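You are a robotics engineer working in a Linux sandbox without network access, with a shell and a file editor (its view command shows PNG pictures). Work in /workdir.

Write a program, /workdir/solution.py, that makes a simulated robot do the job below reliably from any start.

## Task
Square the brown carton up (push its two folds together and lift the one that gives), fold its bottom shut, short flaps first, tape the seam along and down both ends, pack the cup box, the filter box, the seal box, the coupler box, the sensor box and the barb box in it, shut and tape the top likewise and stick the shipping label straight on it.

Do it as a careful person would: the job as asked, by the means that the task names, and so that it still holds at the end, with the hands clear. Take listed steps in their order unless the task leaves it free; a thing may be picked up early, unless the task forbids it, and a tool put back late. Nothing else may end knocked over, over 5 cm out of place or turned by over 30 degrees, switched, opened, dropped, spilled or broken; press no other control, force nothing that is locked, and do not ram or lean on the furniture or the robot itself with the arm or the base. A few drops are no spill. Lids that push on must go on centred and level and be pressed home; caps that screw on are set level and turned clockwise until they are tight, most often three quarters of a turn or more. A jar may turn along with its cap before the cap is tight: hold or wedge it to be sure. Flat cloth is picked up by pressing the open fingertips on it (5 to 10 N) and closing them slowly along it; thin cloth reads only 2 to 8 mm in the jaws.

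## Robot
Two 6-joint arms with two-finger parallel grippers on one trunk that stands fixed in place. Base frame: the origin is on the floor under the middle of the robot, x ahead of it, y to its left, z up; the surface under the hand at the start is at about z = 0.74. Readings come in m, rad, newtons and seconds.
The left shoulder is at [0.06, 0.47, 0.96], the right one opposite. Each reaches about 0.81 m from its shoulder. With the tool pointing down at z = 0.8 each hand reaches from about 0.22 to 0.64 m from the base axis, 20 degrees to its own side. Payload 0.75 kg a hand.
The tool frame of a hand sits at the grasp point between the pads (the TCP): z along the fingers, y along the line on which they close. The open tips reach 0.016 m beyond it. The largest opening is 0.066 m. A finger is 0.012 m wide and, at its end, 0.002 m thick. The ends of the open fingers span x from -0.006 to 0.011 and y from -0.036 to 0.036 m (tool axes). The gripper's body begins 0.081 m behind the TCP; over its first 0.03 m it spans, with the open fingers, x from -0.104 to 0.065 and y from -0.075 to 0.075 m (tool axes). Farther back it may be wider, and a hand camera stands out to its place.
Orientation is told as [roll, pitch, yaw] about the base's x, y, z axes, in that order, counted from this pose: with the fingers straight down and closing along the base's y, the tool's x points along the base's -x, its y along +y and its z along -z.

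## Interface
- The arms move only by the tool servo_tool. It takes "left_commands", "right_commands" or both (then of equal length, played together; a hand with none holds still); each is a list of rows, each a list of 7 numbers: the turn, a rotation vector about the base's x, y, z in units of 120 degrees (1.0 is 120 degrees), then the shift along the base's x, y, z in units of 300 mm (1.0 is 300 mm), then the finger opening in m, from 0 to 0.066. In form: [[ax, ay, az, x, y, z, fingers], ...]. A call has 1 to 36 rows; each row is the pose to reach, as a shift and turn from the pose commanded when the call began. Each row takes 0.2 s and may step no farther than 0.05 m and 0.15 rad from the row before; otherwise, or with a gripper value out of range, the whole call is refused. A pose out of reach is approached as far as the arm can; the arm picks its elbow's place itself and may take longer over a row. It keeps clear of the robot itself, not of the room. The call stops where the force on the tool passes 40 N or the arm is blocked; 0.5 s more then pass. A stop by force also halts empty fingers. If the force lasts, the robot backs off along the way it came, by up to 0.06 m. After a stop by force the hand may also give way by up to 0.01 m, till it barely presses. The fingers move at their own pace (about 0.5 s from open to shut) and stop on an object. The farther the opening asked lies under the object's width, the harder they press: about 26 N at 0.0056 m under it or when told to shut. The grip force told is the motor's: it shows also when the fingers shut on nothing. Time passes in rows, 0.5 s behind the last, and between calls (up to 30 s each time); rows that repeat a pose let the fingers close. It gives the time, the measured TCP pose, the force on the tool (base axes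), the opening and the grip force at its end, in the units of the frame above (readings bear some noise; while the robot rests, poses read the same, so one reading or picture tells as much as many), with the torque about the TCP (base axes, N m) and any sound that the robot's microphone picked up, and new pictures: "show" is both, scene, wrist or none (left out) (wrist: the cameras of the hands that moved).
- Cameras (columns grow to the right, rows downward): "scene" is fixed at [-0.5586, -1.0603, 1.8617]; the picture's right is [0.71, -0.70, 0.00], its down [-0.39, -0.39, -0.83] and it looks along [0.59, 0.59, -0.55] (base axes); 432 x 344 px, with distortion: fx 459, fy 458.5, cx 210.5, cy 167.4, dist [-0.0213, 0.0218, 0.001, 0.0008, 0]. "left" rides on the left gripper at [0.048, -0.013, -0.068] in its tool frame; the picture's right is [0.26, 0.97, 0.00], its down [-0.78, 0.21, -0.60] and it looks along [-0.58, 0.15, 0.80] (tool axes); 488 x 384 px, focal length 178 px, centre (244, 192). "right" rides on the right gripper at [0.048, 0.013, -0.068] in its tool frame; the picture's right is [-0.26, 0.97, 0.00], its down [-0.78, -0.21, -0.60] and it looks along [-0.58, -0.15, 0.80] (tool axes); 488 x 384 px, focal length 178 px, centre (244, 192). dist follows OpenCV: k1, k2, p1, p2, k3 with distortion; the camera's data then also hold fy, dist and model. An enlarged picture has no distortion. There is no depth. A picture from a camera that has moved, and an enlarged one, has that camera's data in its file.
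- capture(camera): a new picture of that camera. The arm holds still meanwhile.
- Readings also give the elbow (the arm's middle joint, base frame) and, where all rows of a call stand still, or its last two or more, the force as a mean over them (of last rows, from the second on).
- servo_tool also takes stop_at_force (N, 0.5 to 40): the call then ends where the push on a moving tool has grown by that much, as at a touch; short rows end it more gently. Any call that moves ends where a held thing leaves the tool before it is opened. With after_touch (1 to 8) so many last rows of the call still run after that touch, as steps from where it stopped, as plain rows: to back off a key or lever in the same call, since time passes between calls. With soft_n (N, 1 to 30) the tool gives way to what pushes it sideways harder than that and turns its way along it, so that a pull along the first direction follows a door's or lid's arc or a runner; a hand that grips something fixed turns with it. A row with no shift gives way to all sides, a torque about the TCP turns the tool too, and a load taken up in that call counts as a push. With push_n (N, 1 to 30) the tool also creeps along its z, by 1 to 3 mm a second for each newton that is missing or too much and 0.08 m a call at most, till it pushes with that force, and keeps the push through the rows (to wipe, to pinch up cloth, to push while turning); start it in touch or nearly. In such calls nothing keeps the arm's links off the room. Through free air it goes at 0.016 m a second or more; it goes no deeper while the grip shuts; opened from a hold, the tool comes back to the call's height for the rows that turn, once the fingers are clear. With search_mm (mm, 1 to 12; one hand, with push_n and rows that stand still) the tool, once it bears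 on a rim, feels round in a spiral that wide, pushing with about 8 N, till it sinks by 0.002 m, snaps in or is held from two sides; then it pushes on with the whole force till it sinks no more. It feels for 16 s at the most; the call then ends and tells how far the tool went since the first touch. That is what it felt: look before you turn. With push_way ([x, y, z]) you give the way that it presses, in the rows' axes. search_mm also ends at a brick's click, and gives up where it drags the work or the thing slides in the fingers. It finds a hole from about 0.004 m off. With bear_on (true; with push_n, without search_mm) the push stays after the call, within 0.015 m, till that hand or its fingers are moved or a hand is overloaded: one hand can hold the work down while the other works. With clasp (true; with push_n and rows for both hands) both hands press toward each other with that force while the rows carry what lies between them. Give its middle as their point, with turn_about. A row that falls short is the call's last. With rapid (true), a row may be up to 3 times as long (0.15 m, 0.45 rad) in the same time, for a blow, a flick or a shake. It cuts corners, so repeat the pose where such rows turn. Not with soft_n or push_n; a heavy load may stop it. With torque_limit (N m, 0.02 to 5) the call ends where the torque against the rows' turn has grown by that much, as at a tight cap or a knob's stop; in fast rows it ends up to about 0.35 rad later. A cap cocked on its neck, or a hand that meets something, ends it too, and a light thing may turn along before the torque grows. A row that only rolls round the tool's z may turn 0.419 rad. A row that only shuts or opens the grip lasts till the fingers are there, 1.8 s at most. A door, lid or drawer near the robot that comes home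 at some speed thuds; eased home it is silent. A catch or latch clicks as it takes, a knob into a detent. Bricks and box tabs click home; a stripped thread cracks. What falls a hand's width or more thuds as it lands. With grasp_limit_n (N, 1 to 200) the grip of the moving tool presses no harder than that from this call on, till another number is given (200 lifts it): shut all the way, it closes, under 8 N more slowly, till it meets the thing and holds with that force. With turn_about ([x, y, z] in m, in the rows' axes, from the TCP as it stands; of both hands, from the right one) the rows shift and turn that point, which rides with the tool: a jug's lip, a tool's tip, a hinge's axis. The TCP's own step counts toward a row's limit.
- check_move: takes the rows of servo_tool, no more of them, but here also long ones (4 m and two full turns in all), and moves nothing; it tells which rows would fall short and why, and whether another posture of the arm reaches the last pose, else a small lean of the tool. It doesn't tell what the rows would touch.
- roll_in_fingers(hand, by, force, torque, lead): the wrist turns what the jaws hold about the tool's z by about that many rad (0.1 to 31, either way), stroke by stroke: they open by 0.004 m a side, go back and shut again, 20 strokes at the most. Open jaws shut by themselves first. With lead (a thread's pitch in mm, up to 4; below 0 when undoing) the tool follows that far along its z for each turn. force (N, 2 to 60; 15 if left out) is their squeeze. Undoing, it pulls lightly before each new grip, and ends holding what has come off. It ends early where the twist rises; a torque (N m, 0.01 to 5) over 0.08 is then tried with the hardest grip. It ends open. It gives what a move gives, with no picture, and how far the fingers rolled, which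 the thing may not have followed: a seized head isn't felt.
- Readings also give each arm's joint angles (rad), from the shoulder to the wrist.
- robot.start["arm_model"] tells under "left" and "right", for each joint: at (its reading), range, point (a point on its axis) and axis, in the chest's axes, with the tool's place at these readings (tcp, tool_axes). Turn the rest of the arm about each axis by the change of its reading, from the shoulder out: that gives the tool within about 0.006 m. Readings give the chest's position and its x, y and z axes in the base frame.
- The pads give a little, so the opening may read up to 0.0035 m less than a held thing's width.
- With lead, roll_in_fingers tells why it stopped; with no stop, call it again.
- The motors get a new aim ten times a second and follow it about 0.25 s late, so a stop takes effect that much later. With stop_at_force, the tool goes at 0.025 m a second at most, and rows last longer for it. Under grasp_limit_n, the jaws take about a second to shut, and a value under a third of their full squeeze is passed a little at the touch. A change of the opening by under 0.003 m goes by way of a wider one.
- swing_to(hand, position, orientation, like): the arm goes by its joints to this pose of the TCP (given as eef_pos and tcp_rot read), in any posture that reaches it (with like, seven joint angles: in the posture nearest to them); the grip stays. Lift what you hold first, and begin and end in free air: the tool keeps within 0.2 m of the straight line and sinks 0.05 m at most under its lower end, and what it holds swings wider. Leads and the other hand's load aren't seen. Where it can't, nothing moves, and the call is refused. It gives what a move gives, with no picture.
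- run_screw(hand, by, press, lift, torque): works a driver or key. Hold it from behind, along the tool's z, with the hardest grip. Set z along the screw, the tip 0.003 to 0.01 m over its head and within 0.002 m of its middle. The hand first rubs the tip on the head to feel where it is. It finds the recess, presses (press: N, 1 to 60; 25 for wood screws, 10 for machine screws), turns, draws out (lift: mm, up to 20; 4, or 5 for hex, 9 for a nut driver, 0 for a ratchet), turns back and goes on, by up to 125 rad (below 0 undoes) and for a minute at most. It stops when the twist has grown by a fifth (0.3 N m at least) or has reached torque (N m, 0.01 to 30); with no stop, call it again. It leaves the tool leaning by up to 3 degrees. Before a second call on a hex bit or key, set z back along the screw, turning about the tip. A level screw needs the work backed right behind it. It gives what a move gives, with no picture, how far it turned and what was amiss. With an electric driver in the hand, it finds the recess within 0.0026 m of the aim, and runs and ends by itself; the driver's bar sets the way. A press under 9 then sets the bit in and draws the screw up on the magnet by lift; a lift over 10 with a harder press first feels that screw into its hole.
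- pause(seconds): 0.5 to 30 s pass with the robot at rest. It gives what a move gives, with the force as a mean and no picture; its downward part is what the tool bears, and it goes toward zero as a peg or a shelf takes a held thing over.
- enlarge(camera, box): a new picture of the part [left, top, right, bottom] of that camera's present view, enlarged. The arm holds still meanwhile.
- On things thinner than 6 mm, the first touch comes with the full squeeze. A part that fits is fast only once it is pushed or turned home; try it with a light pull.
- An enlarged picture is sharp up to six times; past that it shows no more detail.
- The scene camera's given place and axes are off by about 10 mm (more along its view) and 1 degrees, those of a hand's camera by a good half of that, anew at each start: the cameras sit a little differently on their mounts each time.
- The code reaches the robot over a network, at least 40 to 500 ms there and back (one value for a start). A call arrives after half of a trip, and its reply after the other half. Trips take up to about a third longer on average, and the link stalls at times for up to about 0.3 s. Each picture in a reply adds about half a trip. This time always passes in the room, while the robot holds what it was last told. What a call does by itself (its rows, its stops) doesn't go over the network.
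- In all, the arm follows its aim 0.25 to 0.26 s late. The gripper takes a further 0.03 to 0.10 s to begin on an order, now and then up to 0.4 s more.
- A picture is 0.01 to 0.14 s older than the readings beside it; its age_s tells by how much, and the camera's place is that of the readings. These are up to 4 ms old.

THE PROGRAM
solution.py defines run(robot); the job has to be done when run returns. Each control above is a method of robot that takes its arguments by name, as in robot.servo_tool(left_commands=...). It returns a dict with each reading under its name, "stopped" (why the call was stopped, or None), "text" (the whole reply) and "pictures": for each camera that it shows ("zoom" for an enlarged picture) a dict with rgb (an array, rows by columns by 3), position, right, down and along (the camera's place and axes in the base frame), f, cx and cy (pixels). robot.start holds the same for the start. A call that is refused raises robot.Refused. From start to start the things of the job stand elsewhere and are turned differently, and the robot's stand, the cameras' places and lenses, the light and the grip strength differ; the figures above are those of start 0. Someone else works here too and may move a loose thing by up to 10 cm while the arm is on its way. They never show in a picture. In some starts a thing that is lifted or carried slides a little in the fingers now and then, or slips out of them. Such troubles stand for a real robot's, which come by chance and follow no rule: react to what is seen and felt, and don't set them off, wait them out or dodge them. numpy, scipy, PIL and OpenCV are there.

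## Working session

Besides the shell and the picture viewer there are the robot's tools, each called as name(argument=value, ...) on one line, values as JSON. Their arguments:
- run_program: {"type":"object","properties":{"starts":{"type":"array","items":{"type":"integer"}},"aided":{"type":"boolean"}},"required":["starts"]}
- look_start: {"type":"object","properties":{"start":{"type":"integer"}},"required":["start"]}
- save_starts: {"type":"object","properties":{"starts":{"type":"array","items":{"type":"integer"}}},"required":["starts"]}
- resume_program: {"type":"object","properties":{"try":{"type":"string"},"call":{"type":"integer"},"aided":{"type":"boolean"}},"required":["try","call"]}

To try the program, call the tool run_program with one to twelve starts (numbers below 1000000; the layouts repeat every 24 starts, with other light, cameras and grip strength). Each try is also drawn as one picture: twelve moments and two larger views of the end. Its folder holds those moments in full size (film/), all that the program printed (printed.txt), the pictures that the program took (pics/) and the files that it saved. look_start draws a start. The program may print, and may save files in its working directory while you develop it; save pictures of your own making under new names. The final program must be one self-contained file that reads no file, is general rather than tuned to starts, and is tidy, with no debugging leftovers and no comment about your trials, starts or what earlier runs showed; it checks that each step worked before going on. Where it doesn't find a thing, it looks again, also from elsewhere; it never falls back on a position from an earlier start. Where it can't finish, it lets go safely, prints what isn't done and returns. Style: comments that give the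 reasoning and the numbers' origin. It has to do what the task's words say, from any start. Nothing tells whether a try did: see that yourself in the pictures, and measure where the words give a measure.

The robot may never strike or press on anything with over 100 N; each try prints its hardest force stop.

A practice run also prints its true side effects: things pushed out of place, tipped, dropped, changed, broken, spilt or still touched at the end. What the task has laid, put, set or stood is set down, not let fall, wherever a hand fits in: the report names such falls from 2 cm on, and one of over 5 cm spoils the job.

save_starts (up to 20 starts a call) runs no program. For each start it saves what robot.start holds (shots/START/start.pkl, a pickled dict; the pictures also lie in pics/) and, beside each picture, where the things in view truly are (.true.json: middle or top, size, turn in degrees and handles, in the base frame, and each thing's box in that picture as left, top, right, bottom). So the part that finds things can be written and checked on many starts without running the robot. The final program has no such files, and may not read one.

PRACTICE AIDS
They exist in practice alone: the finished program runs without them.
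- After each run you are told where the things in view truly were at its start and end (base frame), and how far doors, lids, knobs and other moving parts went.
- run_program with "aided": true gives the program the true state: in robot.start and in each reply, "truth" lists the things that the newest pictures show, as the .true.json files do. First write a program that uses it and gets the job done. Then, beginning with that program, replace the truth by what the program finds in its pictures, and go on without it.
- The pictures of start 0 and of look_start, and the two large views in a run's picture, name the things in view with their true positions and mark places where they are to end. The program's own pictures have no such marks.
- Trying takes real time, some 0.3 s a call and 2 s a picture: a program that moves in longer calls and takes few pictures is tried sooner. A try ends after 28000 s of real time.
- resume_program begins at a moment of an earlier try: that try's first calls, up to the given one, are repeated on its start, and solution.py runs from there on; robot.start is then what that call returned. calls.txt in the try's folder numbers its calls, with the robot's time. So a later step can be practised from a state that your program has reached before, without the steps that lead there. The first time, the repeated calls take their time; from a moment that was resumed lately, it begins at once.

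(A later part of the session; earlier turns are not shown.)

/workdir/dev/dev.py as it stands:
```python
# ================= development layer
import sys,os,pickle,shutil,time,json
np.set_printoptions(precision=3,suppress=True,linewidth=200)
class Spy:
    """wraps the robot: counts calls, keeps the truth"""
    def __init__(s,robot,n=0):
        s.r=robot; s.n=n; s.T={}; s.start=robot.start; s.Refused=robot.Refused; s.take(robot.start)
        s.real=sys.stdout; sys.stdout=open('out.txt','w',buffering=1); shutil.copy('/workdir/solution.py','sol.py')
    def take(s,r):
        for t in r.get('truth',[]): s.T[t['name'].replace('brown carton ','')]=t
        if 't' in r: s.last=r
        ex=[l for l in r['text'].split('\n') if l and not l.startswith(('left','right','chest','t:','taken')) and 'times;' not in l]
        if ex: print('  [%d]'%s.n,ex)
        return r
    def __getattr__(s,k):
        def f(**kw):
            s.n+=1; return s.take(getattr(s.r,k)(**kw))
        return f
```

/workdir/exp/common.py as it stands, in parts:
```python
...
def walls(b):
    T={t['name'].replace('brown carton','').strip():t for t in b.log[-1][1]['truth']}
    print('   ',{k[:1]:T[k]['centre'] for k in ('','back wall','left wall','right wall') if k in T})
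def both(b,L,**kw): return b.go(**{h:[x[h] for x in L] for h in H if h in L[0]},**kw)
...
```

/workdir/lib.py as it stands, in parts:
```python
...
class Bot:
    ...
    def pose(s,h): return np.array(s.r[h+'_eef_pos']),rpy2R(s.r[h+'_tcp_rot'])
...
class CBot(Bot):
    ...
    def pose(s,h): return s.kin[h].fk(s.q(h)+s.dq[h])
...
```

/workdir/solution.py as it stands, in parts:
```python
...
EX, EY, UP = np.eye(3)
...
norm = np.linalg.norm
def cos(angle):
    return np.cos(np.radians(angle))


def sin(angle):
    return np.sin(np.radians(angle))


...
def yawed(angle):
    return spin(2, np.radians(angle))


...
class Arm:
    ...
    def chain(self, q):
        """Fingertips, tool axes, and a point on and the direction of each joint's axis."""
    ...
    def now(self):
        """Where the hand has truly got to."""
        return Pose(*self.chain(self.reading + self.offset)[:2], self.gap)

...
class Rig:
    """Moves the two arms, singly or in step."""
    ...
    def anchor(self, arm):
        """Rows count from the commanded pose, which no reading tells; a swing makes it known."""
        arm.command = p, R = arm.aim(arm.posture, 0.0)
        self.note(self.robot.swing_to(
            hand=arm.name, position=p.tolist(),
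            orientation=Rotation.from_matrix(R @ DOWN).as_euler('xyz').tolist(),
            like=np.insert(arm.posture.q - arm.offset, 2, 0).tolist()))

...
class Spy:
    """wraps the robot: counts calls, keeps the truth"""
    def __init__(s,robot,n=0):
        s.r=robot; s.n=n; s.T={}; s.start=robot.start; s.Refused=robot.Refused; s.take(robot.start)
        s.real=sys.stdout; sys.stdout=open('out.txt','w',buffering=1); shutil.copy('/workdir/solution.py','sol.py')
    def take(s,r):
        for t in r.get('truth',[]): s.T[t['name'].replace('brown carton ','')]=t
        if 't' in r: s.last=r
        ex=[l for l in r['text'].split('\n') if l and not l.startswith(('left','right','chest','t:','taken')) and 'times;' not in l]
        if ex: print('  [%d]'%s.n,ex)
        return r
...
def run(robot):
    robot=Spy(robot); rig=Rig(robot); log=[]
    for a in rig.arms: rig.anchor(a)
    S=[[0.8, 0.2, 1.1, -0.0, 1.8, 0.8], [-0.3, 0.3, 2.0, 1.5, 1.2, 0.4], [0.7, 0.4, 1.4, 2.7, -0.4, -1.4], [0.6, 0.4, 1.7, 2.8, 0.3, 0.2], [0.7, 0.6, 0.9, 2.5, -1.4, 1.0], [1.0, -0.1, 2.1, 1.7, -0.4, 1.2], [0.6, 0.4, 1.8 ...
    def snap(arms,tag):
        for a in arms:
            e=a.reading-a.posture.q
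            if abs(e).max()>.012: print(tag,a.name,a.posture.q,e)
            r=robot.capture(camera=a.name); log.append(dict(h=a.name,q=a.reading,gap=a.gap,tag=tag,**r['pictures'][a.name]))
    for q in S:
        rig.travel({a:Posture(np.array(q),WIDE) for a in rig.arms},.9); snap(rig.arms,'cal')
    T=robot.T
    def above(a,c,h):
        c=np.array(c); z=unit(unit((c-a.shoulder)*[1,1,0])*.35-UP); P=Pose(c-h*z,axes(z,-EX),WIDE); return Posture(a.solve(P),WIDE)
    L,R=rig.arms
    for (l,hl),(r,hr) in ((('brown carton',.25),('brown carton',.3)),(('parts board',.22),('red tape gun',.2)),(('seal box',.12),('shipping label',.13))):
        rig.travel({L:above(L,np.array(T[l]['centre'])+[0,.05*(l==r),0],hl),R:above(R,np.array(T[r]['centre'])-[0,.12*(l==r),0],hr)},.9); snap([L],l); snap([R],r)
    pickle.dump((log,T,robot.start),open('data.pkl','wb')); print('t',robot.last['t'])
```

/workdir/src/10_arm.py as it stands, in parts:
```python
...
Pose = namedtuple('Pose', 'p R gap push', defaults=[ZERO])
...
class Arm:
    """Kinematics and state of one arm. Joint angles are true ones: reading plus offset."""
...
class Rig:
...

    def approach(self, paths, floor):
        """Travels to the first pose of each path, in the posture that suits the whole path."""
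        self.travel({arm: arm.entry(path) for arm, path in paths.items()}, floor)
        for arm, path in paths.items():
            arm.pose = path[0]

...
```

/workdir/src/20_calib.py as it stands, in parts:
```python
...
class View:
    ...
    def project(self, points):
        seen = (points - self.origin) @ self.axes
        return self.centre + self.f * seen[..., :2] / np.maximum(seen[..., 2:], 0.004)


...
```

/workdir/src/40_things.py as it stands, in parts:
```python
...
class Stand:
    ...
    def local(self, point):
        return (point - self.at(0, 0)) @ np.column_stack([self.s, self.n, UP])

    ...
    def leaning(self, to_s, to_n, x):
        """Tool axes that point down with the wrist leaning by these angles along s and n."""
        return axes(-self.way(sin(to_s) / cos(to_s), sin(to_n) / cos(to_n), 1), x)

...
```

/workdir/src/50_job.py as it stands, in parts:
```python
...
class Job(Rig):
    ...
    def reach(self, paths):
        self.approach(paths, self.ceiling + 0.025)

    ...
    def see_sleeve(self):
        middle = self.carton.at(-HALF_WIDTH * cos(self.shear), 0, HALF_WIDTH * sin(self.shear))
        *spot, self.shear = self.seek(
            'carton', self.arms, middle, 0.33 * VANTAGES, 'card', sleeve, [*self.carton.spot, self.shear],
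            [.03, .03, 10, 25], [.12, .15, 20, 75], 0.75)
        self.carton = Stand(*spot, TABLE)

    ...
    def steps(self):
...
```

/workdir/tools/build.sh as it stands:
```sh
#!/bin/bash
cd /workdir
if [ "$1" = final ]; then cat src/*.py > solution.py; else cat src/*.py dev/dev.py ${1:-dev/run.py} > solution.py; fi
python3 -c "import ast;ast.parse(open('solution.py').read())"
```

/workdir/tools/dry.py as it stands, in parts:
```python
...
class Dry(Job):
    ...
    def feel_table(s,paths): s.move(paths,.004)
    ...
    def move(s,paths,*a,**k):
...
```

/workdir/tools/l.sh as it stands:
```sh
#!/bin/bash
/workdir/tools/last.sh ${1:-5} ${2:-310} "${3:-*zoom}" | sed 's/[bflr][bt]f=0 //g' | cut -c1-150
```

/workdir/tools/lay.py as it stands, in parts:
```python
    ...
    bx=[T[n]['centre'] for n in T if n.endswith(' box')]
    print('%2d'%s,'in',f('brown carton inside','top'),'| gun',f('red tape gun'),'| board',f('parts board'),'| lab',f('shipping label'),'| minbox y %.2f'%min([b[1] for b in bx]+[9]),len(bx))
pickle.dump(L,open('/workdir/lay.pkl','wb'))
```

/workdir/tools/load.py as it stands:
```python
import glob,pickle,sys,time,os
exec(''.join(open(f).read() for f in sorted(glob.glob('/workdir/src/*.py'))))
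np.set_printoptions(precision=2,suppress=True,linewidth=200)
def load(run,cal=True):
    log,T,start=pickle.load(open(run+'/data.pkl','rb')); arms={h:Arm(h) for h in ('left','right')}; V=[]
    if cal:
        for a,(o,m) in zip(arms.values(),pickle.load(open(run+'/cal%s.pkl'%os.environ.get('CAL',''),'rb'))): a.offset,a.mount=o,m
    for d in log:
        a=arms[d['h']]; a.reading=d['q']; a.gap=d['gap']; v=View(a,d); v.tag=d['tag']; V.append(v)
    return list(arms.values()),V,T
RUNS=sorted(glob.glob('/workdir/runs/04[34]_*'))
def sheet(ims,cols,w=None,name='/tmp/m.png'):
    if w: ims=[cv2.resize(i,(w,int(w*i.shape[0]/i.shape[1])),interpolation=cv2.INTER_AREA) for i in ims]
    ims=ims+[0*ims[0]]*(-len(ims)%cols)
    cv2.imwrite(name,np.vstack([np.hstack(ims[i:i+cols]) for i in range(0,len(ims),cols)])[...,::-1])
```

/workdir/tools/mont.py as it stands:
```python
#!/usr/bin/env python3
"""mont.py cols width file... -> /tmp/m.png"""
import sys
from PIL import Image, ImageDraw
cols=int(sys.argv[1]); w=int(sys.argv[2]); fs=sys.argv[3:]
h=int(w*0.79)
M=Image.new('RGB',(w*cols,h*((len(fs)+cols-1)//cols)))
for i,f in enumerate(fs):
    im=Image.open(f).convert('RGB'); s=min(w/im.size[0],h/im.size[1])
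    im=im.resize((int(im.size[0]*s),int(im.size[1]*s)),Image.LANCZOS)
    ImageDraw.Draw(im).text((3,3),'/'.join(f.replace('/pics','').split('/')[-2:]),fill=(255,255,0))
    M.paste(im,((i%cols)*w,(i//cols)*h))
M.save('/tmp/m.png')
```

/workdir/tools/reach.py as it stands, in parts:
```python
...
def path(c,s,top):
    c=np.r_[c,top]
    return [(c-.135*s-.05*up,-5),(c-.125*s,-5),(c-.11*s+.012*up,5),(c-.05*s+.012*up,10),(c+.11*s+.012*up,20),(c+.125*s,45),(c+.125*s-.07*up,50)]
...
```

```bash
cd /workdir; mkdir -p states; cat > dev/run.py <<'EOF'
import glob,traceback
CFG=dict(plan=None,stop=None,zoom=True,fine=())
exec(open('/workdir/dev/cfg.py').read(),CFG)
START=int(os.getcwd().split('start')[-1].split('_')[0]); RUN=os.path.basename(os.getcwd())
HOOK='survey slide_flat open_sleeve stand_up bring_to_gun fold_short_flaps fold_long_flaps take_gun run_tape put_gun_back turn_back turn_over spread_flaps pack stick_label'.split()
def w180(a,m=180): return (a+m/2)%m-m/2
def mm(v): return ' '.join('%.0f'%(1e3*x) for x in v)
def zoom(job,c=None,half=.22,tag=''):
    p=job.scene
    if c is None: c=np.r_[job.carton.spot[:2],max(.8,job.carton.rim)]
    v=np.asarray(c)-p['position']; z=v@p['along']; u=p['cx']+p['f']*(v@p['right'])/z; w=p['cy']+p['f']*(v@p['down'])/z; h=half*p['f']/z
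    r=job.robot.enlarge(camera='scene',box=[int(max(0,u-h)),int(max(0,w-h*.8)),int(min(432,u+h)),int(min(344,w+h*.8))])
    im=r['pictures']['zoom']['rgb'][...,::-1].copy(); os.makedirs('z',exist_ok=True); cv2.imwrite('z/%03d_%s.jpg'%(job.robot.n,tag),im)
    return {t['name'].replace('brown carton ',''):t for t in r.get('truth',[])}
def tell(job,T):
    s=''
    if 'brown carton' in T: t=T['brown carton']; s+=' carton %s y%.0f t%.0f'%(mm(t['centre']),t['yaw'],t['tilt'])
    for k in('bottom','top'):
        v=['%.0f'%T[n]['now'] if n in T else '-' for n in('%s %s flap'%(w,k) for w in('left','right','front','back'))]
        if set(v)-{'-','0'}: s+=' %s[%s]'%(k[0],' '.join(v))
    if 'left wall' in T: s+=' sq%.0f'%T['left wall']['now']
    return s
def keep(job):
    d={k:v for k,v in job.__dict__.items() if k!='robot'}
    pickle.dump((d,job.robot.n,job.robot.T,job.robot.last['t'],job.robot.last['left_joint angles']+job.robot.last['right_joint angles']),open('/workdir/states/%s_%d.pkl'%(RUN,job.robot.n),'wb'))
def hook(name):
    f=getattr(Job,name)
    def g(job,*a,**k):
        try: r=f(job,*a,**k)
        except Mishap as e:
            print('!! %s: %s'%(name,e)); zoom(job,tag='MISHAP_'+name); keep(job); raise
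        s=tell(job,zoom(job,tag=name)) if CFG['zoom'] and (name!='pack' or a[0]=='barb') else ''
        print('[%d] %.0fs %s%s'%(job.robot.n,job.robot.last['t'],name,s)); keep(job)
        if CFG['stop']==name: raise SystemExit
        return r
    setattr(Job,name,g)
for n in HOOK: hook(n)
_find=find; FOUND=[]
def find(views,colour,shape,guess,*a,**k):
    v,q=_find(views,colour,shape,guess,*a,**k); FOUND.append((views,colour,shape(*v),v,q)); return v,q
_seek=Job.seek
def seek(job,name,*a,**k):
    FOUND.clear()
    try: return _seek(job,name,*a,**k)
    finally:
        views,colour,faces,v,q=FOUND[-1]; T=job.robot.T; s=''
        t=T.get({'carton':'brown carton inside','tape gun':'red tape gun','label':'shipping label'}.get(name,name))
        if t and name!='carton':
            c=np.array(t['handles'][0])+.052*yawed(t['yaw'])[:,0] if name=='tape gun' else np.array(t['centre']); s=' err %s %.0f°'%(mm(v[:2]-c[:2]),w180(v[2]-t['yaw'],90))
        if name=='carton' or len(FOUND)>1 or CFG.get('loud'): print('   see %s: %s %s q%s%s'%(name,mm(v[:2]),np.round(v[2:]),' '.join('%.2f'%f[4] for f in FOUND),s))
        os.makedirs('v',exist_ok=True)
        pickle.dump((views,colour,faces,v,q,T),open('v/%03d_%s.pkl'%(job.robot.n,name.split()[0]),'wb'))
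        for i,w in enumerate(views):
            im=w.rgb[...,::-1].copy(); cv2.polylines(im,[w.project(f).round().astype(np.int32) for f in faces],True,(0,255,0),1); cv2.imwrite('v/%03d_%s%d.jpg'%(job.robot.n,name.split()[0],i),im)
Job.seek=seek
OFF=open('/workdir/solution.py').read().split('\n').index('# '+'-'*64+' the job')
_play=Rig.play
def play(job,tracks,rest=0):
    f=sys._getframe(1)
    while f.f_code.co_name in('move','grip','travel','approach','reach','park'): f=f.f_back
    try: _play(job,tracks,rest)
    finally:
        s=''; fine=f.f_code.co_name in CFG['fine']
        for a in tracks:
            n=a.now(); p,R=a.chain(a.posture.q)[:2]; e=n.p+n.R@a.point-p-R@a.point; dq=abs(a.reading+a.offset-a.posture.q).max()
            if fine or norm(e)>.012 or dq>.2: s+=' %s %s dq%.2f g%.0f'%(a.name[0],mm(e),dq,1e3*a.gap)
        if fine: s+=tell(job,zoom(job,tag=str(f.f_lineno-OFF)))
        if s: print('    [%d] %s:%d%s'%(job.robot.n,f.f_code.co_name,f.f_lineno-OFF,s))
Rig.play=play
_run=globals().get('run')
def run(robot):
    robot=Spy(robot); t0=time.time()
    Job.scene=robot.start['pictures'].get('scene') or pickle.load(open('/workdir/states/scene%d.pkl'%START,'rb'))
    if robot.start['t']==0: pickle.dump({k:v for k,v in Job.scene.items() if k!='rgb'},open('/workdir/states/scene%d.pkl'%START,'wb'))
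    try:
        if robot.start['t']==0 and _run and not CFG['plan']: return _run(robot)
        job=Job(robot)
        if robot.start['t']>0:
            q=np.array(robot.start['left_joint angles']+robot.start['right_joint angles'])
            S=[pickle.load(open(f,'rb')) for f in sorted(glob.glob('/workdir/states/*_start%d_*.pkl'%START))[::-1]]
            d,robot.n,T,t,q1=min(S,key=lambda s:abs(s[3]-robot.start['t'])+100*abs(q-s[4]).max()); job.__dict__.update(d); robot.T={**T,**robot.T}
            print('resumed',robot.n,'dt %.1f dq %.3f'%(t-robot.start['t'],abs(q-q1).max()))
        plan=CFG['plan']
        if isinstance(plan,dict): plan=plan[START]
        if isinstance(plan,str): exec(plan,{**globals(),'job':job,'self':job,'rest':lambda k:[f() for _,f in job.steps()[k:]]})
        else: [f() for _,f in job.steps()]
    except SystemExit: pass
    except Mishap as e: print('MISHAP',e)
    except Exception: print(traceback.format_exc()[-900:])
    finally: print('real %.0fs'%(time.time()-t0))
EOF
echo "" > dev/cfg.py
cat > tools/o.sh <<'EOF'
#!/bin/bash
# o.sh [run-glob] [cols] [width] [picture-glob]: out.txt of the last run(s) and a montage
cd /workdir/runs; n=$(ls -d * | tail -1 | cut -c1-3); g=${1:-.}; [ "$g" = . ] && g="${n}_*"
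for d in $g; do echo "== $d"; cut -c1-170 $d/out.txt; done; rm -f /tmp/m.png; /workdir/tools/mont.py ${2:-5} ${3:-300} $(for d in $g; do ls $d/${4:-z/*}.jpg; done)
EOF
chmod +x tools/o.sh; tools/build.sh
```

```text
(no output)
```

run_program(starts=[20], aided=true)

```text
start 20: the program ran to its end; ended at 105 s after 50 calls; force stops 0; side effects: none; picture: runs/045_start20/film.png
truly, at the start (base frame, m): brown carton middle [0.409, 0.059, 0.742], turned -74.0 degrees; cup box middle [0.599, 0.407, 0.765], turned 135.0 degrees; brown carton inside top [0.369, 0.047, 0.823], turned -74.0 degrees; filter box middle [0.535, 0.478, 0.765], turned 128.0 degrees; seal box middle [0.539, 0.354, 0.765], turned 130.0 degrees; coupler box middle [0.475, 0.425, 0.765], turned 137.0 degrees; sensor box middle [0.479, 0.3, 0.765], turned 136.0 degrees; barb box middle [0.416, 0.372, 0.765], turned 129.0 degrees; shipping label middle [0.409, -0.455, 0.815], turned -89.0 degrees; brown carton front bottom flap middle [0.324, 0.034, 0.742], turned to 0.0 degrees (shut 90.0, open 0.0); brown carton left bottom flap middle [0.319, 0.064, 0.748], turned to 0.0 degrees (shut 90.0, open 0.0); brown carton back bottom flap middle [0.369, -0.119, 0.751], turned to 0.0 degrees (shut 90.0, open 0.0); brown carton left wall middle [0.401, 0.088, 0.748], turned to 2.0 degrees (shut 90.0, open 0.0); brown carton back wall middle [0.454, -0.094, 0.751], turned to 178.0 degrees (shut 90.0, open 0.0); parts board middle [0.513, 0.395, 0.744], turned 132.0 degrees; brown carton left top flap middle [0.482, 0.112, 0.748], turned to 0.0 degrees (shut 90.0, open 0.0)
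truly, at the end (base frame, m): brown carton middle [0.409, 0.059, 0.742], turned -74.0 degrees; cup box middle [0.599, 0.407, 0.765], turned 135.0 degrees; brown carton inside top [0.369, 0.047, 0.823], turned -74.0 degrees; filter box middle [0.535, 0.478, 0.765], turned 128.0 degrees; seal box middle [0.539, 0.354, 0.765], turned 130.0 degrees; coupler box middle [0.475, 0.425, 0.765], turned 137.0 degrees; sensor box middle [0.479, 0.3, 0.765], turned 136.0 degrees; barb box middle [0.416, 0.372, 0.765], turned 129.0 degrees; shipping label middle [0.409, -0.455, 0.815], turned -89.0 degrees; label feeder middle [0.435, -0.455, 0.777], turned -89.0 degrees; red tape gun middle [0.438, -0.277, 0.769], turned 9.0 degrees; parts board middle [0.513, 0.395, 0.744], turned 132.0 degrees; brown carton back bottom flap middle [0.369, -0.119, 0.751], turned to 0.0 degrees (shut 90.0, open 0.0); brown carton left top flap middle [0.482, 0.112, 0.748], turned to 0.0 degrees (shut 90.0, open 0.0); brown carton back wall middle [0.454, -0.094, 0.751], turned to 178.0 degrees (shut 90.0, open 0.0)
truly, parts that move: brown carton front bottom flap turns from 90 (shut) to 0 (open) degrees: 0 at the start, 0 to 0 on the way, 0 at the end; brown carton left bottom flap turns from 90 (shut) to 0 (open) degrees: 0 at the start, 0 to 0 on the way, 0 at the end; brown carton back bottom flap turns from 90 (shut) to 0 (open) degrees: 0 at the start, 0 to 0 on the way, 0 at the end; brown carton left wall turns from 90 (shut) to 0 (open) degrees: 2 at the start, 2 to 2 on the way, 2 at the end; brown carton back wall turns from 90 (shut) to 0 (open) degrees: 178 at the start, 178 to 178 on the way, 178 at the end; brown carton left top flap turns from 90 (shut) to 0 (open) degrees: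 0 at the start, 0 to 0 on the way, 0 at the end; brown carton front top flap turns from 90 (shut) to 0 (open) degrees: 0 at the start, 0 to 0 on the way, 0 at the end; brown carton right bottom flap turns from 90 (shut) to 0 (open) degrees: -0 at the start, -0 to -0 on the way, -0 at the end
```

```bash
cd /workdir; tools/o.sh
```

```text
== 045_start20
[50] 95s survey carton 409 59 742 y-74 t0
Traceback (most recent call last):
  File "solution.py", line 1333, in run
    else: [f() for _,f in job.steps()]
           ~^^
  File "solution.py", line 1280, in g
    print('[%d] %.0fs %s%s'%(job.robot.n,job.robot.last['t'],name,s)); keep(job)
                                                                       ~~~~^^^^^
  File "solution.py", line 1272, in keep
    pickle.dump((d,job.robot.n,job.robot.T,job.robot.last['t'],job.robot.last['left_joint angles']+job.robot.last['right_joint angles']),open('/workdir/states/%s_%d.pkl'%
    ~~~~~~~~~~~^^^^^^^^^^^^^^^^^^^^^^^^^^^^^^^^^^^^^^^^^^^^^^^^^^^^^^^^^^^^^^^^^^^^^^^^^^^^^^^^^^^^^^^^^^^^^^^^^^^^^^^^^^^^^^^^^^^^^^^^^^^^^^^^^^^^^^^^^^^^^^^^^^^^^^^^^^^
_pickle.PicklingError: Can't pickle <class '<run_path>.Arm'>: import of module '<run_path>' failed

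real 88s
```

```bash
cd /workdir; cat >> dev/dev.py <<'EOF'
def dump(obj,f):
    class P(pickle.Pickler):
        def persistent_id(s,o): return o.__name__ if isinstance(o,type) and o.__module__==Arm.__module__ else None
    with open(f,'wb') as h: P(h).dump(obj)
def undump(f):
    class U(pickle.Unpickler):
        def persistent_load(s,n): return globals()[n]
    return U(open(f,'rb')).load()
EOF
cat >> tools/load.py <<'EOF'
def undump(f):
    class U(pickle.Unpickler):
        def persistent_load(s,n): return globals()[n]
    return U(open(f,'rb')).load()
EOF
python3 - <<'EOF'
s=open('dev/run.py').read()
s=s.replace("pickle.dump((d,job.robot.n,job.robot.T,job.robot.last['t'],job.robot.last['left_joint angles']+job.robot.last['right_joint angles']),open('/workdir/states/%s_%d.pkl'%(RUN,job.robot.n),'wb'))","dump((d,job.robot.n,job.robot.T,job.robot.last['t'],np.r_[job.robot.last['left_joint angles'],job.robot.last['right_joint angles']]),'/workdir/states/%s_%d.pkl'%(RUN,job.robot.n))")
s=s.replace("pickle.dump((views,colour,faces,v,q,T),open('v/%03d_%s.pkl'%(job.robot.n,name.split()[0]),'wb'))","dump((views,colour,faces,v,q,T),'v/%03d_%s.pkl'%(job.robot.n,name.split()[0]))")
s=s.replace("q=np.array(robot.start['left_joint angles']+robot.start['right_joint angles'])","q=np.r_[robot.start['left_joint angles'],robot.start['right_joint angles']]")
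s=s.replace("S=[pickle.load(open(f,'rb')) for","S=[undump(f) for")
open('dev/run.py','w').write(s)
EOF
rm states/045*; tools/build.sh; df -h /workdir | tail -1; du -sh runs
```

```text
/dev/vda        252G  2.2G   79G   3% /
769M	runs
```

run_program(starts=[20], aided=true)

```text
start 20: the program ran to its end; ended at 148 s after 69 calls; force stops 1, the hardest at 44 N; side effects: carton is still touched; carton right is still touched; carton left is still touched; picture: runs/046_start20/film.png
truly, at the start (base frame, m): brown carton middle [0.409, 0.059, 0.742], turned -74.0 degrees; cup box middle [0.599, 0.407, 0.765], turned 135.0 degrees; brown carton inside top [0.369, 0.047, 0.823], turned -74.0 degrees; filter box middle [0.535, 0.478, 0.765], turned 128.0 degrees; seal box middle [0.539, 0.354, 0.765], turned 130.0 degrees; coupler box middle [0.475, 0.425, 0.765], turned 137.0 degrees; sensor box middle [0.479, 0.3, 0.765], turned 136.0 degrees; barb box middle [0.416, 0.372, 0.765], turned 129.0 degrees; shipping label middle [0.409, -0.455, 0.815], turned -89.0 degrees; brown carton front bottom flap middle [0.324, 0.034, 0.742], turned to 0.0 degrees (shut 90.0, open 0.0); brown carton left bottom flap middle [0.319, 0.064, 0.748], turned to 0.0 degrees (shut 90.0, open 0.0); brown carton back bottom flap middle [0.369, -0.119, 0.751], turned to 0.0 degrees (shut 90.0, open 0.0); brown carton left wall middle [0.401, 0.088, 0.748], turned to 2.0 degrees (shut 90.0, open 0.0); brown carton back wall middle [0.454, -0.094, 0.751], turned to 178.0 degrees (shut 90.0, open 0.0); parts board middle [0.513, 0.395, 0.744], turned 132.0 degrees; brown carton left top flap middle [0.482, 0.112, 0.748], turned to 0.0 degrees (shut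 90.0, open 0.0)
truly, at the end (base frame, m): brown carton middle [0.379, 0.092, 0.779], turned -85.0 degrees; cup box middle [0.599, 0.407, 0.765], turned 135.0 degrees; brown carton inside top [0.334, 0.116, 0.856], turned -85.0 degrees; filter box middle [0.535, 0.478, 0.765], turned 128.0 degrees; seal box middle [0.539, 0.354, 0.765], turned 130.0 degrees; coupler box middle [0.475, 0.425, 0.765], turned 137.0 degrees; sensor box middle [0.479, 0.3, 0.765], turned 136.0 degrees; barb box middle [0.416, 0.372, 0.765], turned 129.0 degrees; shipping label middle [0.409, -0.455, 0.815], turned -89.0 degrees; brown carton left wall middle [0.376, 0.123, 0.775], turned to 2.0 degrees (shut 90.0, open 0.0); brown carton right wall middle [0.394, -0.085, 0.845], turned to 2.0 degrees (shut 90.0, open 0.0); brown carton left bottom flap middle [0.292, 0.115, 0.775], turned to 0.0 degrees (shut 90.0, open 0.0); brown carton right bottom flap middle [0.31, -0.092, 0.845], turned to -0.0 degrees (shut 90.0, open 0.0); brown carton left top flap middle [0.461, 0.13, 0.775], turned to 0.0 degrees (shut 90.0, open 0.0); brown carton back wall middle [0.392, -0.054, 0.842], turned to 178.0 degrees (shut 90.0, open 0.0); brown carton right top flap middle [0.479, -0.077, 0.845], turned to -0.0 degrees (shut 90.0, open 0.0)
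truly, parts that move: brown carton front bottom flap turns from 90 (shut) to 0 (open) degrees: 0 at the start, 0 to 0.1 on the way, 0.1 at the end; brown carton left bottom flap turns from 90 (shut) to 0 (open) degrees: 0 at the start, 0 to 0 on the way, 0 at the end; brown carton back bottom flap turns from 90 (shut) to 0 (open) degrees: 0 at the start, 0 to 0 on the way, 0 at the end; brown carton left wall turns from 90 (shut) to 0 (open) degrees: 2 at the start, 2 to 2 on the way, 2 at the end; brown carton back wall turns from 90 (shut) to 0 (open) degrees: 178 at the start, 178 to 178 on the way, 178 at the end; brown carton left top flap turns from 90 (shut) to 0 (open) degrees: 0 at the start, 0 to 0 on the way, 0 at the end; brown carton front top flap turns from 90 (shut) to 0 (open) degrees: 0 at the start, 0 to 0.2 on the way, 0.2 at the end; brown carton right bottom flap turns from 90 (shut) to 0 (open) degrees: -0 at the start, -0 to -0 on the way, -0 at the end
```

```bash
cd /workdir; tools/o.sh
```

```text
== 046_start20
[50] 95s survey carton 409 59 742 y-74 t0
   see carton: 410 51 [105.   3.] q0.88
    [56] slide_flat:169 r 13 -7 1 dq0.03 g0
[58] 123s slide_flat carton 365 102 742 y-85 t0 sq2
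   see carton: 364 100 [93.  4.] q0.94
  [68] ['stops so far: 1, the hardest at 44 N', 'stopped in row 25 (left hand): the force on the tool passed its limit at 44 N (the readings are from after the stop); the
!! open_sleeve: a move was stopped: stopped in row 25 (left hand): the force on the tool passed its limit at 44 N (the readings are from after the stop); the commanded po
MISHAP a move was stopped: stopped in row 25 (left hand): the force on the tool passed its limit at 44 N (the readings are from after the stop); the commanded pose is now
real 149s
```

```bash
cd /workdir; grep "stops so far" runs/046_start20/out.txt; tools/mont.py 4 380 runs/046_start20/z/*.jpg runs/046_start20/film/1[01]*.png runs/046_start20/v/06*.jpg;  sed -n '/def run/,$p' runs/024_start20/sol.py | head -60; ls runs | tr '\n' ' ' | head -c 600
```

```text
  [68] ['stops so far: 1, the hardest at 44 N', 'stopped in row 25 (left hand): the force on the tool passed its limit at 44 N (the readings are from after the stop); the commanded pose is now the measured one']
def run(robot):
    b=FBot(robot,DQ[20],('020_start20',6))
    t=b.T['brown carton']; u=Rz(t['yaw'])@[1,0,0]; O=np.array(t['centre'])-0.11*u; O[2]=.74
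    def stop(O,pitch,d=0,z=0.003):
        R=frame(sn(pitch)*u-cs(pitch)*up,y=-u); return tip(O+(d-.003)*u+z*up,R),R,0.002
    def C(O,th): return O+(0.22+0.16*cs(th))*u+(0.16*sn(th))*up
    def side(O,th,pitch,d=0,z=0):
        R=frame(-sn(pitch)*u-cs(pitch)*up,x=u); return tip(C(O,th)+0.006*R[:,0]-d*u+z*up,R),R,0.04
    def rep(): b.show('left'); b.show('right'); b.zoom(O+.2*u+.08*up,.25); b.tr()
    def sq(f,th): d=unit(C(O,th)-O); return {'left':f*d-(5 if th<35 else 0)*up,'right':-f*d}
    b.go(left=[stop(O,20,-.015,.05)],right=[side(O,2,15,-.012,.08)])
    b.go(left=[stop(O,20,-.015)],right=[side(O,2,15,-.012,-.002)],step=.012)
    b.go(left=[stop(O,20,z=.001)],right=[side(O,2,15,z=-.002)],step=.005); b.go(left=(None,),hold=2,F={'left':-5*up}); rep()
    b.go(left=(None,),right=(None,),hold=4,F=sq(10,2)); rep()
    Ot=lambda t:O+I(t,[40,90],[0,.12])*u
    for ths,f in (((6,10,15),10),((20,30),8),((35,40),3),((50,60,70,80,90),2),((100,112),2)):
        b.go(left=[stop(Ot(t),I(t,[30,100],[20,52]),z=I(t,[30,40,90],[.001,.005,.008])) for t in ths],right=[side(Ot(t),t,I(t,[10,80],[15,45]),z=-I(t,[10,90],[0,.008])) for t in ths],step=.008,F=sq(f,ths[-1])); rep()
    O1=Ot(90)
    b.go(left=[stop(O1,52,-.04,.03),stop(O1,52,-.25,.15)],step=.02,F={'left':[0,0,0]}); rep()
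    for ths in ((120,130,140,150),(155,)):
        b.go(right=[side(O1,t,45,d=-I(t,[112,150],[0,.008]),z=-I(t,[112,150],[.008,0])) for t in ths],step=.008); rep()
    b.go(right=[side(O1,t,45,d=-.01,z=I(t,[100,150],[.02,0])) for t in range(150,85,-10)],step=.012,F={'right':[0,0,0]}); b.tr()
    b.go(right=side(O1,90,45,-.05,.05)); rep()
    b.take(robot.pause(seconds=20),'p'); b.tr()
003_start9 004_start15 004_start18 004_start2 004_start7 005_start20 006_start19 006_start20 007_start20 008_start20 009_start20 010_start20 011_start20 012_start20 013_start20 014_start20 015_start20 016_start20 017_start20 018_start20 019_start20 019_start7 020_start20 021_start20 022_start20 023_start20 024_start20 025_start20 026_start20 027_start20 028_start20 029_start20 030_start20 031_start20 032_start20 033_start20 034_start20 035_start20 036_start20 037_start20 038_start20 039_start20 040_start20 041_start20 042_start20 043_start20 044_start11 044_start12 044_start13 044_start15 044_
```

View /tmp/m.png

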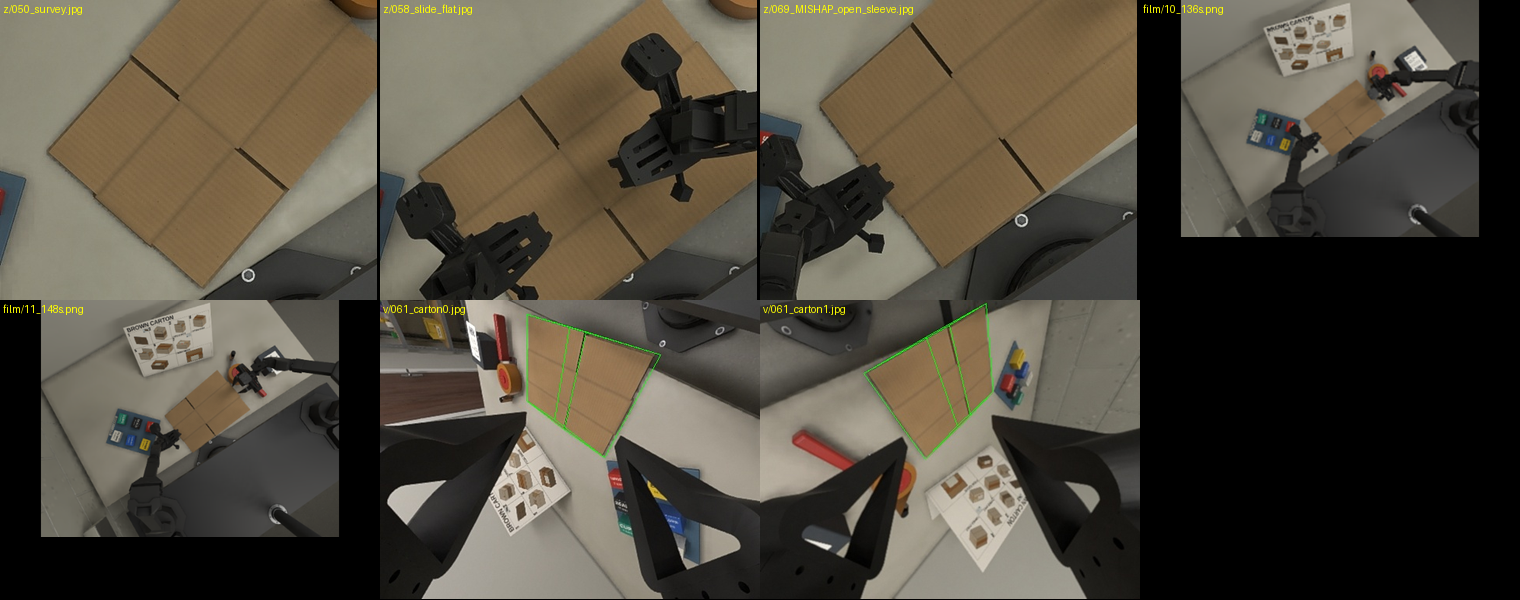

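```bash
cd /workdir; sed 's/[bflr][bt]f=0 //g' runs/024_start20/out.txt | head -16 | cut -c1-130; for r in 021 022 023; do echo $r; sed 's/[bflr][bt]f=0 //g' runs/${r}_start20/out.txt | head -12 | cut -c1-130; done; python3 - <<'EOF'
import pickle,numpy as np
np.set_printoptions(precision=1,suppress=True)
L=pickle.load(open('lay.pkl','rb')); A={}
for T in L.values():
    if 'brown carton' not in T: continue
    t=T['brown carton']; a=np.radians(t['yaw']); R=np.array([[np.cos(a),np.sin(a),0],[-np.sin(a),np.cos(a),0],[0,0,1]])
    for n,u in T.items():
        if n.startswith('brown carton '):
            for k in('centre','pivot'):
                if k in u: A.setdefault((n[13:],k),[]).append(R@(np.array(u[k])-[*t['centre'][:2],.74]))
for k in sorted(A): print(k,len(A[k]),np.mean(A[k],0)*1e3)
EOF
```

```text
[10]  l 413 219 755 | d 0 1 -1 | F -4 3 10 | g 1.8
[10]  r 441 -180 759 | d 0 0 1 | F -3 -2 1 | g 40.0
[11] t17  bw=178 gun [0.438, -0.281, 0.769] y8 t0 lw=2 ton [0.421, 0.099, 0.742] y-86 t0
[12]  l 412 218 754 | d -1 1 -2 | F -3 16 9 | g 1.0
[12]  r 439 -172 760 | d -2 8 2 | F -3 -10 2 | g 40.0
[13] t19  bw=178 gun [0.438, -0.281, 0.769] y8 t0 lw=2 ton [0.418, 0.107, 0.742] y-85 t0
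[14]  l 412 217 754 | d -1 0 -2 | F -3 14 7 | g 0.6
[14]  r 436 -170 794 | d -4 5 0 | F 4 -6 -1 | g 40.0
[15] t21  bw=171 gun [0.438, -0.281, 0.769] y8 t0 lw=8 ton [0.417, 0.106, 0.745] y-85 t2
[16]  l 412 217 754 | d -1 0 -2 | F -2 12 6 | g 0.6
[16]  r 436 -158 828 | d -3 3 -2 | F 2 -7 0 | g 40.0
[17] t23  bw=152 gun [0.438, -0.281, 0.769] y8 t0 lw=27 ton [0.418, 0.105, 0.742] y-85 t0
[18]  l 414 220 759 | d 1 1 -1 | F 2 2 -4 | g 1.1
[18]  r 437 -146 848 | d -1 0 -3 | F 1 -3 -2 | g 40.0
[19] t24  bw=142 lw=37 ton [0.418, 0.106, 0.744] y-85 t1
[20]  l 427 112 757 | d 6 9 -2 | F -4 7 1 | g 1.1
021
[8]  l [0.41  0.235 0.755] d [-2.  1.  1.] [-0.   0.4 -0.1] F [-5.  2.  8.] T [0.05, 0.02, 0.04] g 0.0019 0
[8]  r [ 0.439 -0.171  0.759] d [-1.  2.  1.] [0.3 0.1 0.1] F [-1.  0.  1.] T [-0.02, 0.03, -0.07] g 0.0297 0
[9] t13  bw=178 gun [0.438, -0.288, 0.769] y7 t0 lw=2 ton [0.421, 0.099, 0.744] y-86 t1
[10]  l [0.413 0.217 0.754] d [-0. 13. -1.] [0.6 0.8 0.3] F [-11.  13.  10.] T [0.02, 0.08, -0.07] g 0.001 0
[10]  r [ 0.445 -0.156  0.759] d [  7. -12.   1.] [-0.8  0.3 -0.7] F [ -5. -10.   6.] T [-0.04, -0.04, 0.06] g 0.0303 2
[11] t15  bw=178 gun [0.438, -0.288, 0.769] y7 t0 lw=2 ton [0.422, 0.106, 0.744] y-85 t1
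[12]  l [0.414 0.217 0.754] d [-0. 17. -1.] [0.9 1.2 0.5] F [-15.  17.  15.] T [0.12, 0.01, -0.01] g 0.0018 0
[12]  r [ 0.445 -0.157  0.787] d [  7. -14.  -5.] [-1.   0.2 -1. ] F [ 4. -2. -3.] T [-0.12, -0.11, 0.02] g 0.0309 3
[13] t17  bw=178 gun [0.438, -0.288, 0.769] y7 t0 lw=2 ton [0.422, 0.105, 0.752] y-85 t3
STOP servo stopped in row 9 (left hand): the force on the tool passed its limit at 40 N (the readings are from after the stop); th
[14]  l [0.417 0.211 0.755] d [0. 0. 0.] [0. 0. 0.] F [-0. -1.  1.] T [-0.06, -0.11, -0.03] g 0.0012 0
[14]  r [ 0.45  -0.159  0.836] d [0. 0. 0.] [0. 0. 0.] F [ 0. -0.  0.] T [0.0, 0.01, 0.02] g 0.0301 0
022
STOP servo stopped in row 3 (left hand): the force on the tool passed its limit at 41 N (the readings are from after the stop); th
STOP servo stopped in row 6 (left hand): the force on the tool passed its limit at 41 N (the readings are from after the stop); th
STOP servo stopped in row 4 (left hand): the force on the tool passed its limit at 48 N (the readings are from after the stop); th
023
[9]  l 412 217 758 | d -1 0 0 | F -3 2 1 | g 1.8
[9]  r 441 -181 760 | d 0 -1 1 | F -3 -3 2 | g 39.7
[10] t16  bw=178 gun [0.437, -0.28, 0.769] y7 t0 lw=2 ton [0.421, 0.099, 0.742] y-86 t0
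[11]  l 412 210 761 | d 0 -7 3 | F -4 10 4 | g 3.3
[11]  r 442 -176 760 | d 1 4 1 | F 0 -10 1 | g 39.7
[12] t18  bw=178 gun [0.437, -0.28, 0.769] y7 t0 lw=2 ton [0.421, 0.103, 0.742] y-85 t0
[13]  l 405 189 765 | d -8 -24 7 | F -4 1 1 | g 1.9
[13]  r 425 -154 797 | d -15 25 3 | F 4 4 -2 | g 39.7
[14] t20  bw=178 gun [0.437, -0.28, 0.769] y7 t0 lw=2 ton [0.42, 0.108, 0.742] y-84 t0
[15]  l 413 183 762 | d -2 -8 5 | F 0 0 4 | g 1.9
[15]  r 432 -163 850 | d -8 10 -1 | F 4 2 -1 | g 39.7
[16] t22  bw=178 gun [0.437, -0.28, 0.769] y7 t0 lw=2 ton [0.422, 0.106, 0.742] y-85 t0
('back bottom flap', 'centre') 18 [160.  -88.6  11. ]
('back bottom flap', 'pivot') 18 [159.9 -48.   11. ]
('back top flap', 'centre') 7 [160.2  88.5  11. ]
('back top flap', 'pivot') 7 [159.9  47.8  11. ]
('back wall', 'centre') 17 [159.9   0.1  11. ]
('back wall', 'pivot') 17 [269.9   0.2   9. ]
('front bottom flap', 'centre') 18 [  0.2 -88.6   2. ]
('front bottom flap', 'pivot') 18 [  0.1 -48.2   2. ]
('front top flap', 'centre') 3 [-0.3 89.   2. ]
('front top flap', 'pivot') 3 [ 0.2 48.1  2. ]
('left bottom flap', 'centre') 18 [-30.2 -84.9   8. ]
('left bottom flap', 'pivot') 18 [-30.  -44.2   8. ]
('left top flap', 'centre') 9 [-30.2  84.8   8. ]
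('left top flap', 'pivot') 9 [-30.1  44.3   8. ]
('left wall', 'centre') 18 [-30.    0.1   8. ]
('left wall', 'pivot') 18 [50.   0.2  9. ]
('right bottom flap', 'centre') 3 [190.5 -84.5   5. ]
('right bottom flap', 'pivot') 3 [190.2 -44.4   5. ]
('right wall', 'centre') 2 [190.5  -0.7   5. ]
('right wall', 'pivot') 2 [110.   -0.5   3. ]
```

```bash
cd /workdir
cat > dev/cfg.py <<'EOF'
plan='''
job.see_sleeve(); flat=job.carton
def hand(side,P,out=0,up=0,f=0,down=0,lift=0):
    ll,lh,rl,rh=P
    if side>0:
        R=flat.leaning(ll,0,-flat.n); y=R[:,1]*np.sign(-R[:,1]@flat.s)
        return Pose(flat.at(.11+out,0,lh+up)-.002*y,R,0,-f*flat.s-down*UP)
    R=flat.leaning(-rl,0,-flat.s)
    return Pose(flat.at(-.27-out,0,rh+up+lift)+.006*R[:,0],R,.04,f*flat.s-down*UP*(up<0))
def go(P,step=.01,rest=0,**k): job.move({a:hand(a.side,P,**k) for a in job.arms},step,rest)
P=(40,.0026,30,.006)
job.reach({a:[hand(a.side,P,.012,.07)] for a in job.arms})
go(P,out=.012,up=.004)
job.feel_table({a:hand(a.side,P,.012,-1e-9,0,4) for a in job.arms}); print([a.shoulder[2] for a in job.arms])
for P,dn in (((40,.0026,30,.009),3),((40,.0026,30,.007),3),((40,.0026,30,.011),3),((40,.0026,20,.009),3),((20,.001,30,.009),5),((30,.002,30,.009),4),((50,.003,30,.009),3),((40,.0026,30,.005),3),((40,.0026,40,.009),3)):
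    go(P,out=.008,up=.005); go(P,out=.004,step=.003); go(P,step=.003); go(P,down=dn,rest=1); go(P,down=dn,f=9,rest=2)
    def rd(): return ' | '.join(mm(flat.local(a.now().p)-flat.local(a.pose.p)) for a in job.arms)
    s=rd(); go(P,down=dn,f=9,lift=.022,step=.004,rest=2); print(P,s,' -> ',rd(),np.round(job.robot.last['left_contact_force']),tell(job,zoom(job,flat.at(-.27,0,.02),.08)))
    go(P,down=dn,f=4,step=.005); go(P)
go(P,out=.01,up=.03)
'''
EOF
tools/build.sh
```

```text
(no output)
```

resume_program(try="046_start20", call=58, aided=true)

```text
start 20: the program ran to its end; ended at 242 s after 88 calls; force stops 0; side effects: none; picture: runs/047_start20/film.png
truly, at the start (base frame, m): brown carton middle [0.409, 0.059, 0.742], turned -74.0 degrees; cup box middle [0.599, 0.407, 0.765], turned 135.0 degrees; brown carton inside top [0.369, 0.047, 0.823], turned -74.0 degrees; filter box middle [0.535, 0.478, 0.765], turned 128.0 degrees; seal box middle [0.539, 0.354, 0.765], turned 130.0 degrees; coupler box middle [0.475, 0.425, 0.765], turned 137.0 degrees; sensor box middle [0.479, 0.3, 0.765], turned 136.0 degrees; barb box middle [0.416, 0.372, 0.765], turned 129.0 degrees; shipping label middle [0.409, -0.455, 0.815], turned -89.0 degrees; brown carton front bottom flap middle [0.324, 0.034, 0.742], turned to 0.0 degrees (shut 90.0, open 0.0); brown carton left bottom flap middle [0.319, 0.064, 0.748], turned to 0.0 degrees (shut 90.0, open 0.0); brown carton back bottom flap middle [0.369, -0.119, 0.751], turned to 0.0 degrees (shut 90.0, open 0.0); brown carton left wall middle [0.401, 0.088, 0.748], turned to 2.0 degrees (shut 90.0, open 0.0); brown carton back wall middle [0.454, -0.094, 0.751], turned to 178.0 degrees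 (shut 90.0, open 0.0); parts board middle [0.513, 0.395, 0.744], turned 132.0 degrees; brown carton left top flap middle [0.482, 0.112, 0.748], turned to 0.0 degrees (shut 90.0, open 0.0)
truly, at the end (base frame, m): brown carton middle [0.373, 0.085, 0.742], turned -74.0 degrees; cup box middle [0.599, 0.407, 0.765], turned 135.0 degrees; brown carton inside top [0.332, 0.073, 0.823], turned -74.0 degrees; filter box middle [0.535, 0.478, 0.765], turned 128.0 degrees; seal box middle [0.539, 0.354, 0.765], turned 130.0 degrees; coupler box middle [0.475, 0.425, 0.765], turned 137.0 degrees; sensor box middle [0.479, 0.3, 0.765], turned 136.0 degrees; barb box middle [0.416, 0.372, 0.765], turned 129.0 degrees; shipping label middle [0.409, -0.455, 0.815], turned -89.0 degrees; brown carton right bottom flap middle [0.345, -0.121, 0.745], turned to -0.0 degrees (shut 90.0, open 0.0); brown carton right wall middle [0.426, -0.097, 0.745], turned to 2.0 degrees (shut 90.0, open 0.0); red tape gun middle [0.447, -0.282, 0.769], turned 6.0 degrees; brown carton back bottom flap middle [0.333, -0.093, 0.751], turned to 0.4 degrees (shut 90.0, open 0.0); brown carton left wall middle [0.364, 0.114, 0.748], turned to 2.0 degrees (shut 90.0, open 0.0); brown carton back wall middle [0.418, -0.068, 0.751], turned to 178.0 degrees (shut 90.0, open 0.0); brown carton left top flap middle [0.446, 0.138, 0.748], turned to 0.0 degrees (shut 90.0, open 0.0)
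truly, parts that move: brown carton front bottom flap turns from 90 (shut) to 0 (open) degrees: 0 at the start, 0 to 0.1 on the way, 0.1 at the end; brown carton left bottom flap turns from 90 (shut) to 0 (open) degrees: 0 at the start, 0 to 0 on the way, 0 at the end; brown carton back bottom flap turns from 90 (shut) to 0 (open) degrees: 0 at the start, 0 to 0.4 on the way, 0.4 at the end; brown carton left wall turns from 90 (shut) to 0 (open) degrees: 2 at the start, 2 to 2 on the way, 2 at the end; brown carton back wall turns from 90 (shut) to 0 (open) degrees: 178 at the start, 178 to 178 on the way, 178 at the end; brown carton left top flap turns from 90 (shut) to 0 (open) degrees: 0 at the start, 0 to 0 on the way, 0 at the end; brown carton front top flap turns from 90 (shut) to 0 (open) degrees: 0 at the start, 0 to 0 on the way, 0 at the end; brown carton back top flap turns from 90 (shut) to 0 (open) degrees: 0 at the start, 0 to 0 on the way, 0 at the end
```

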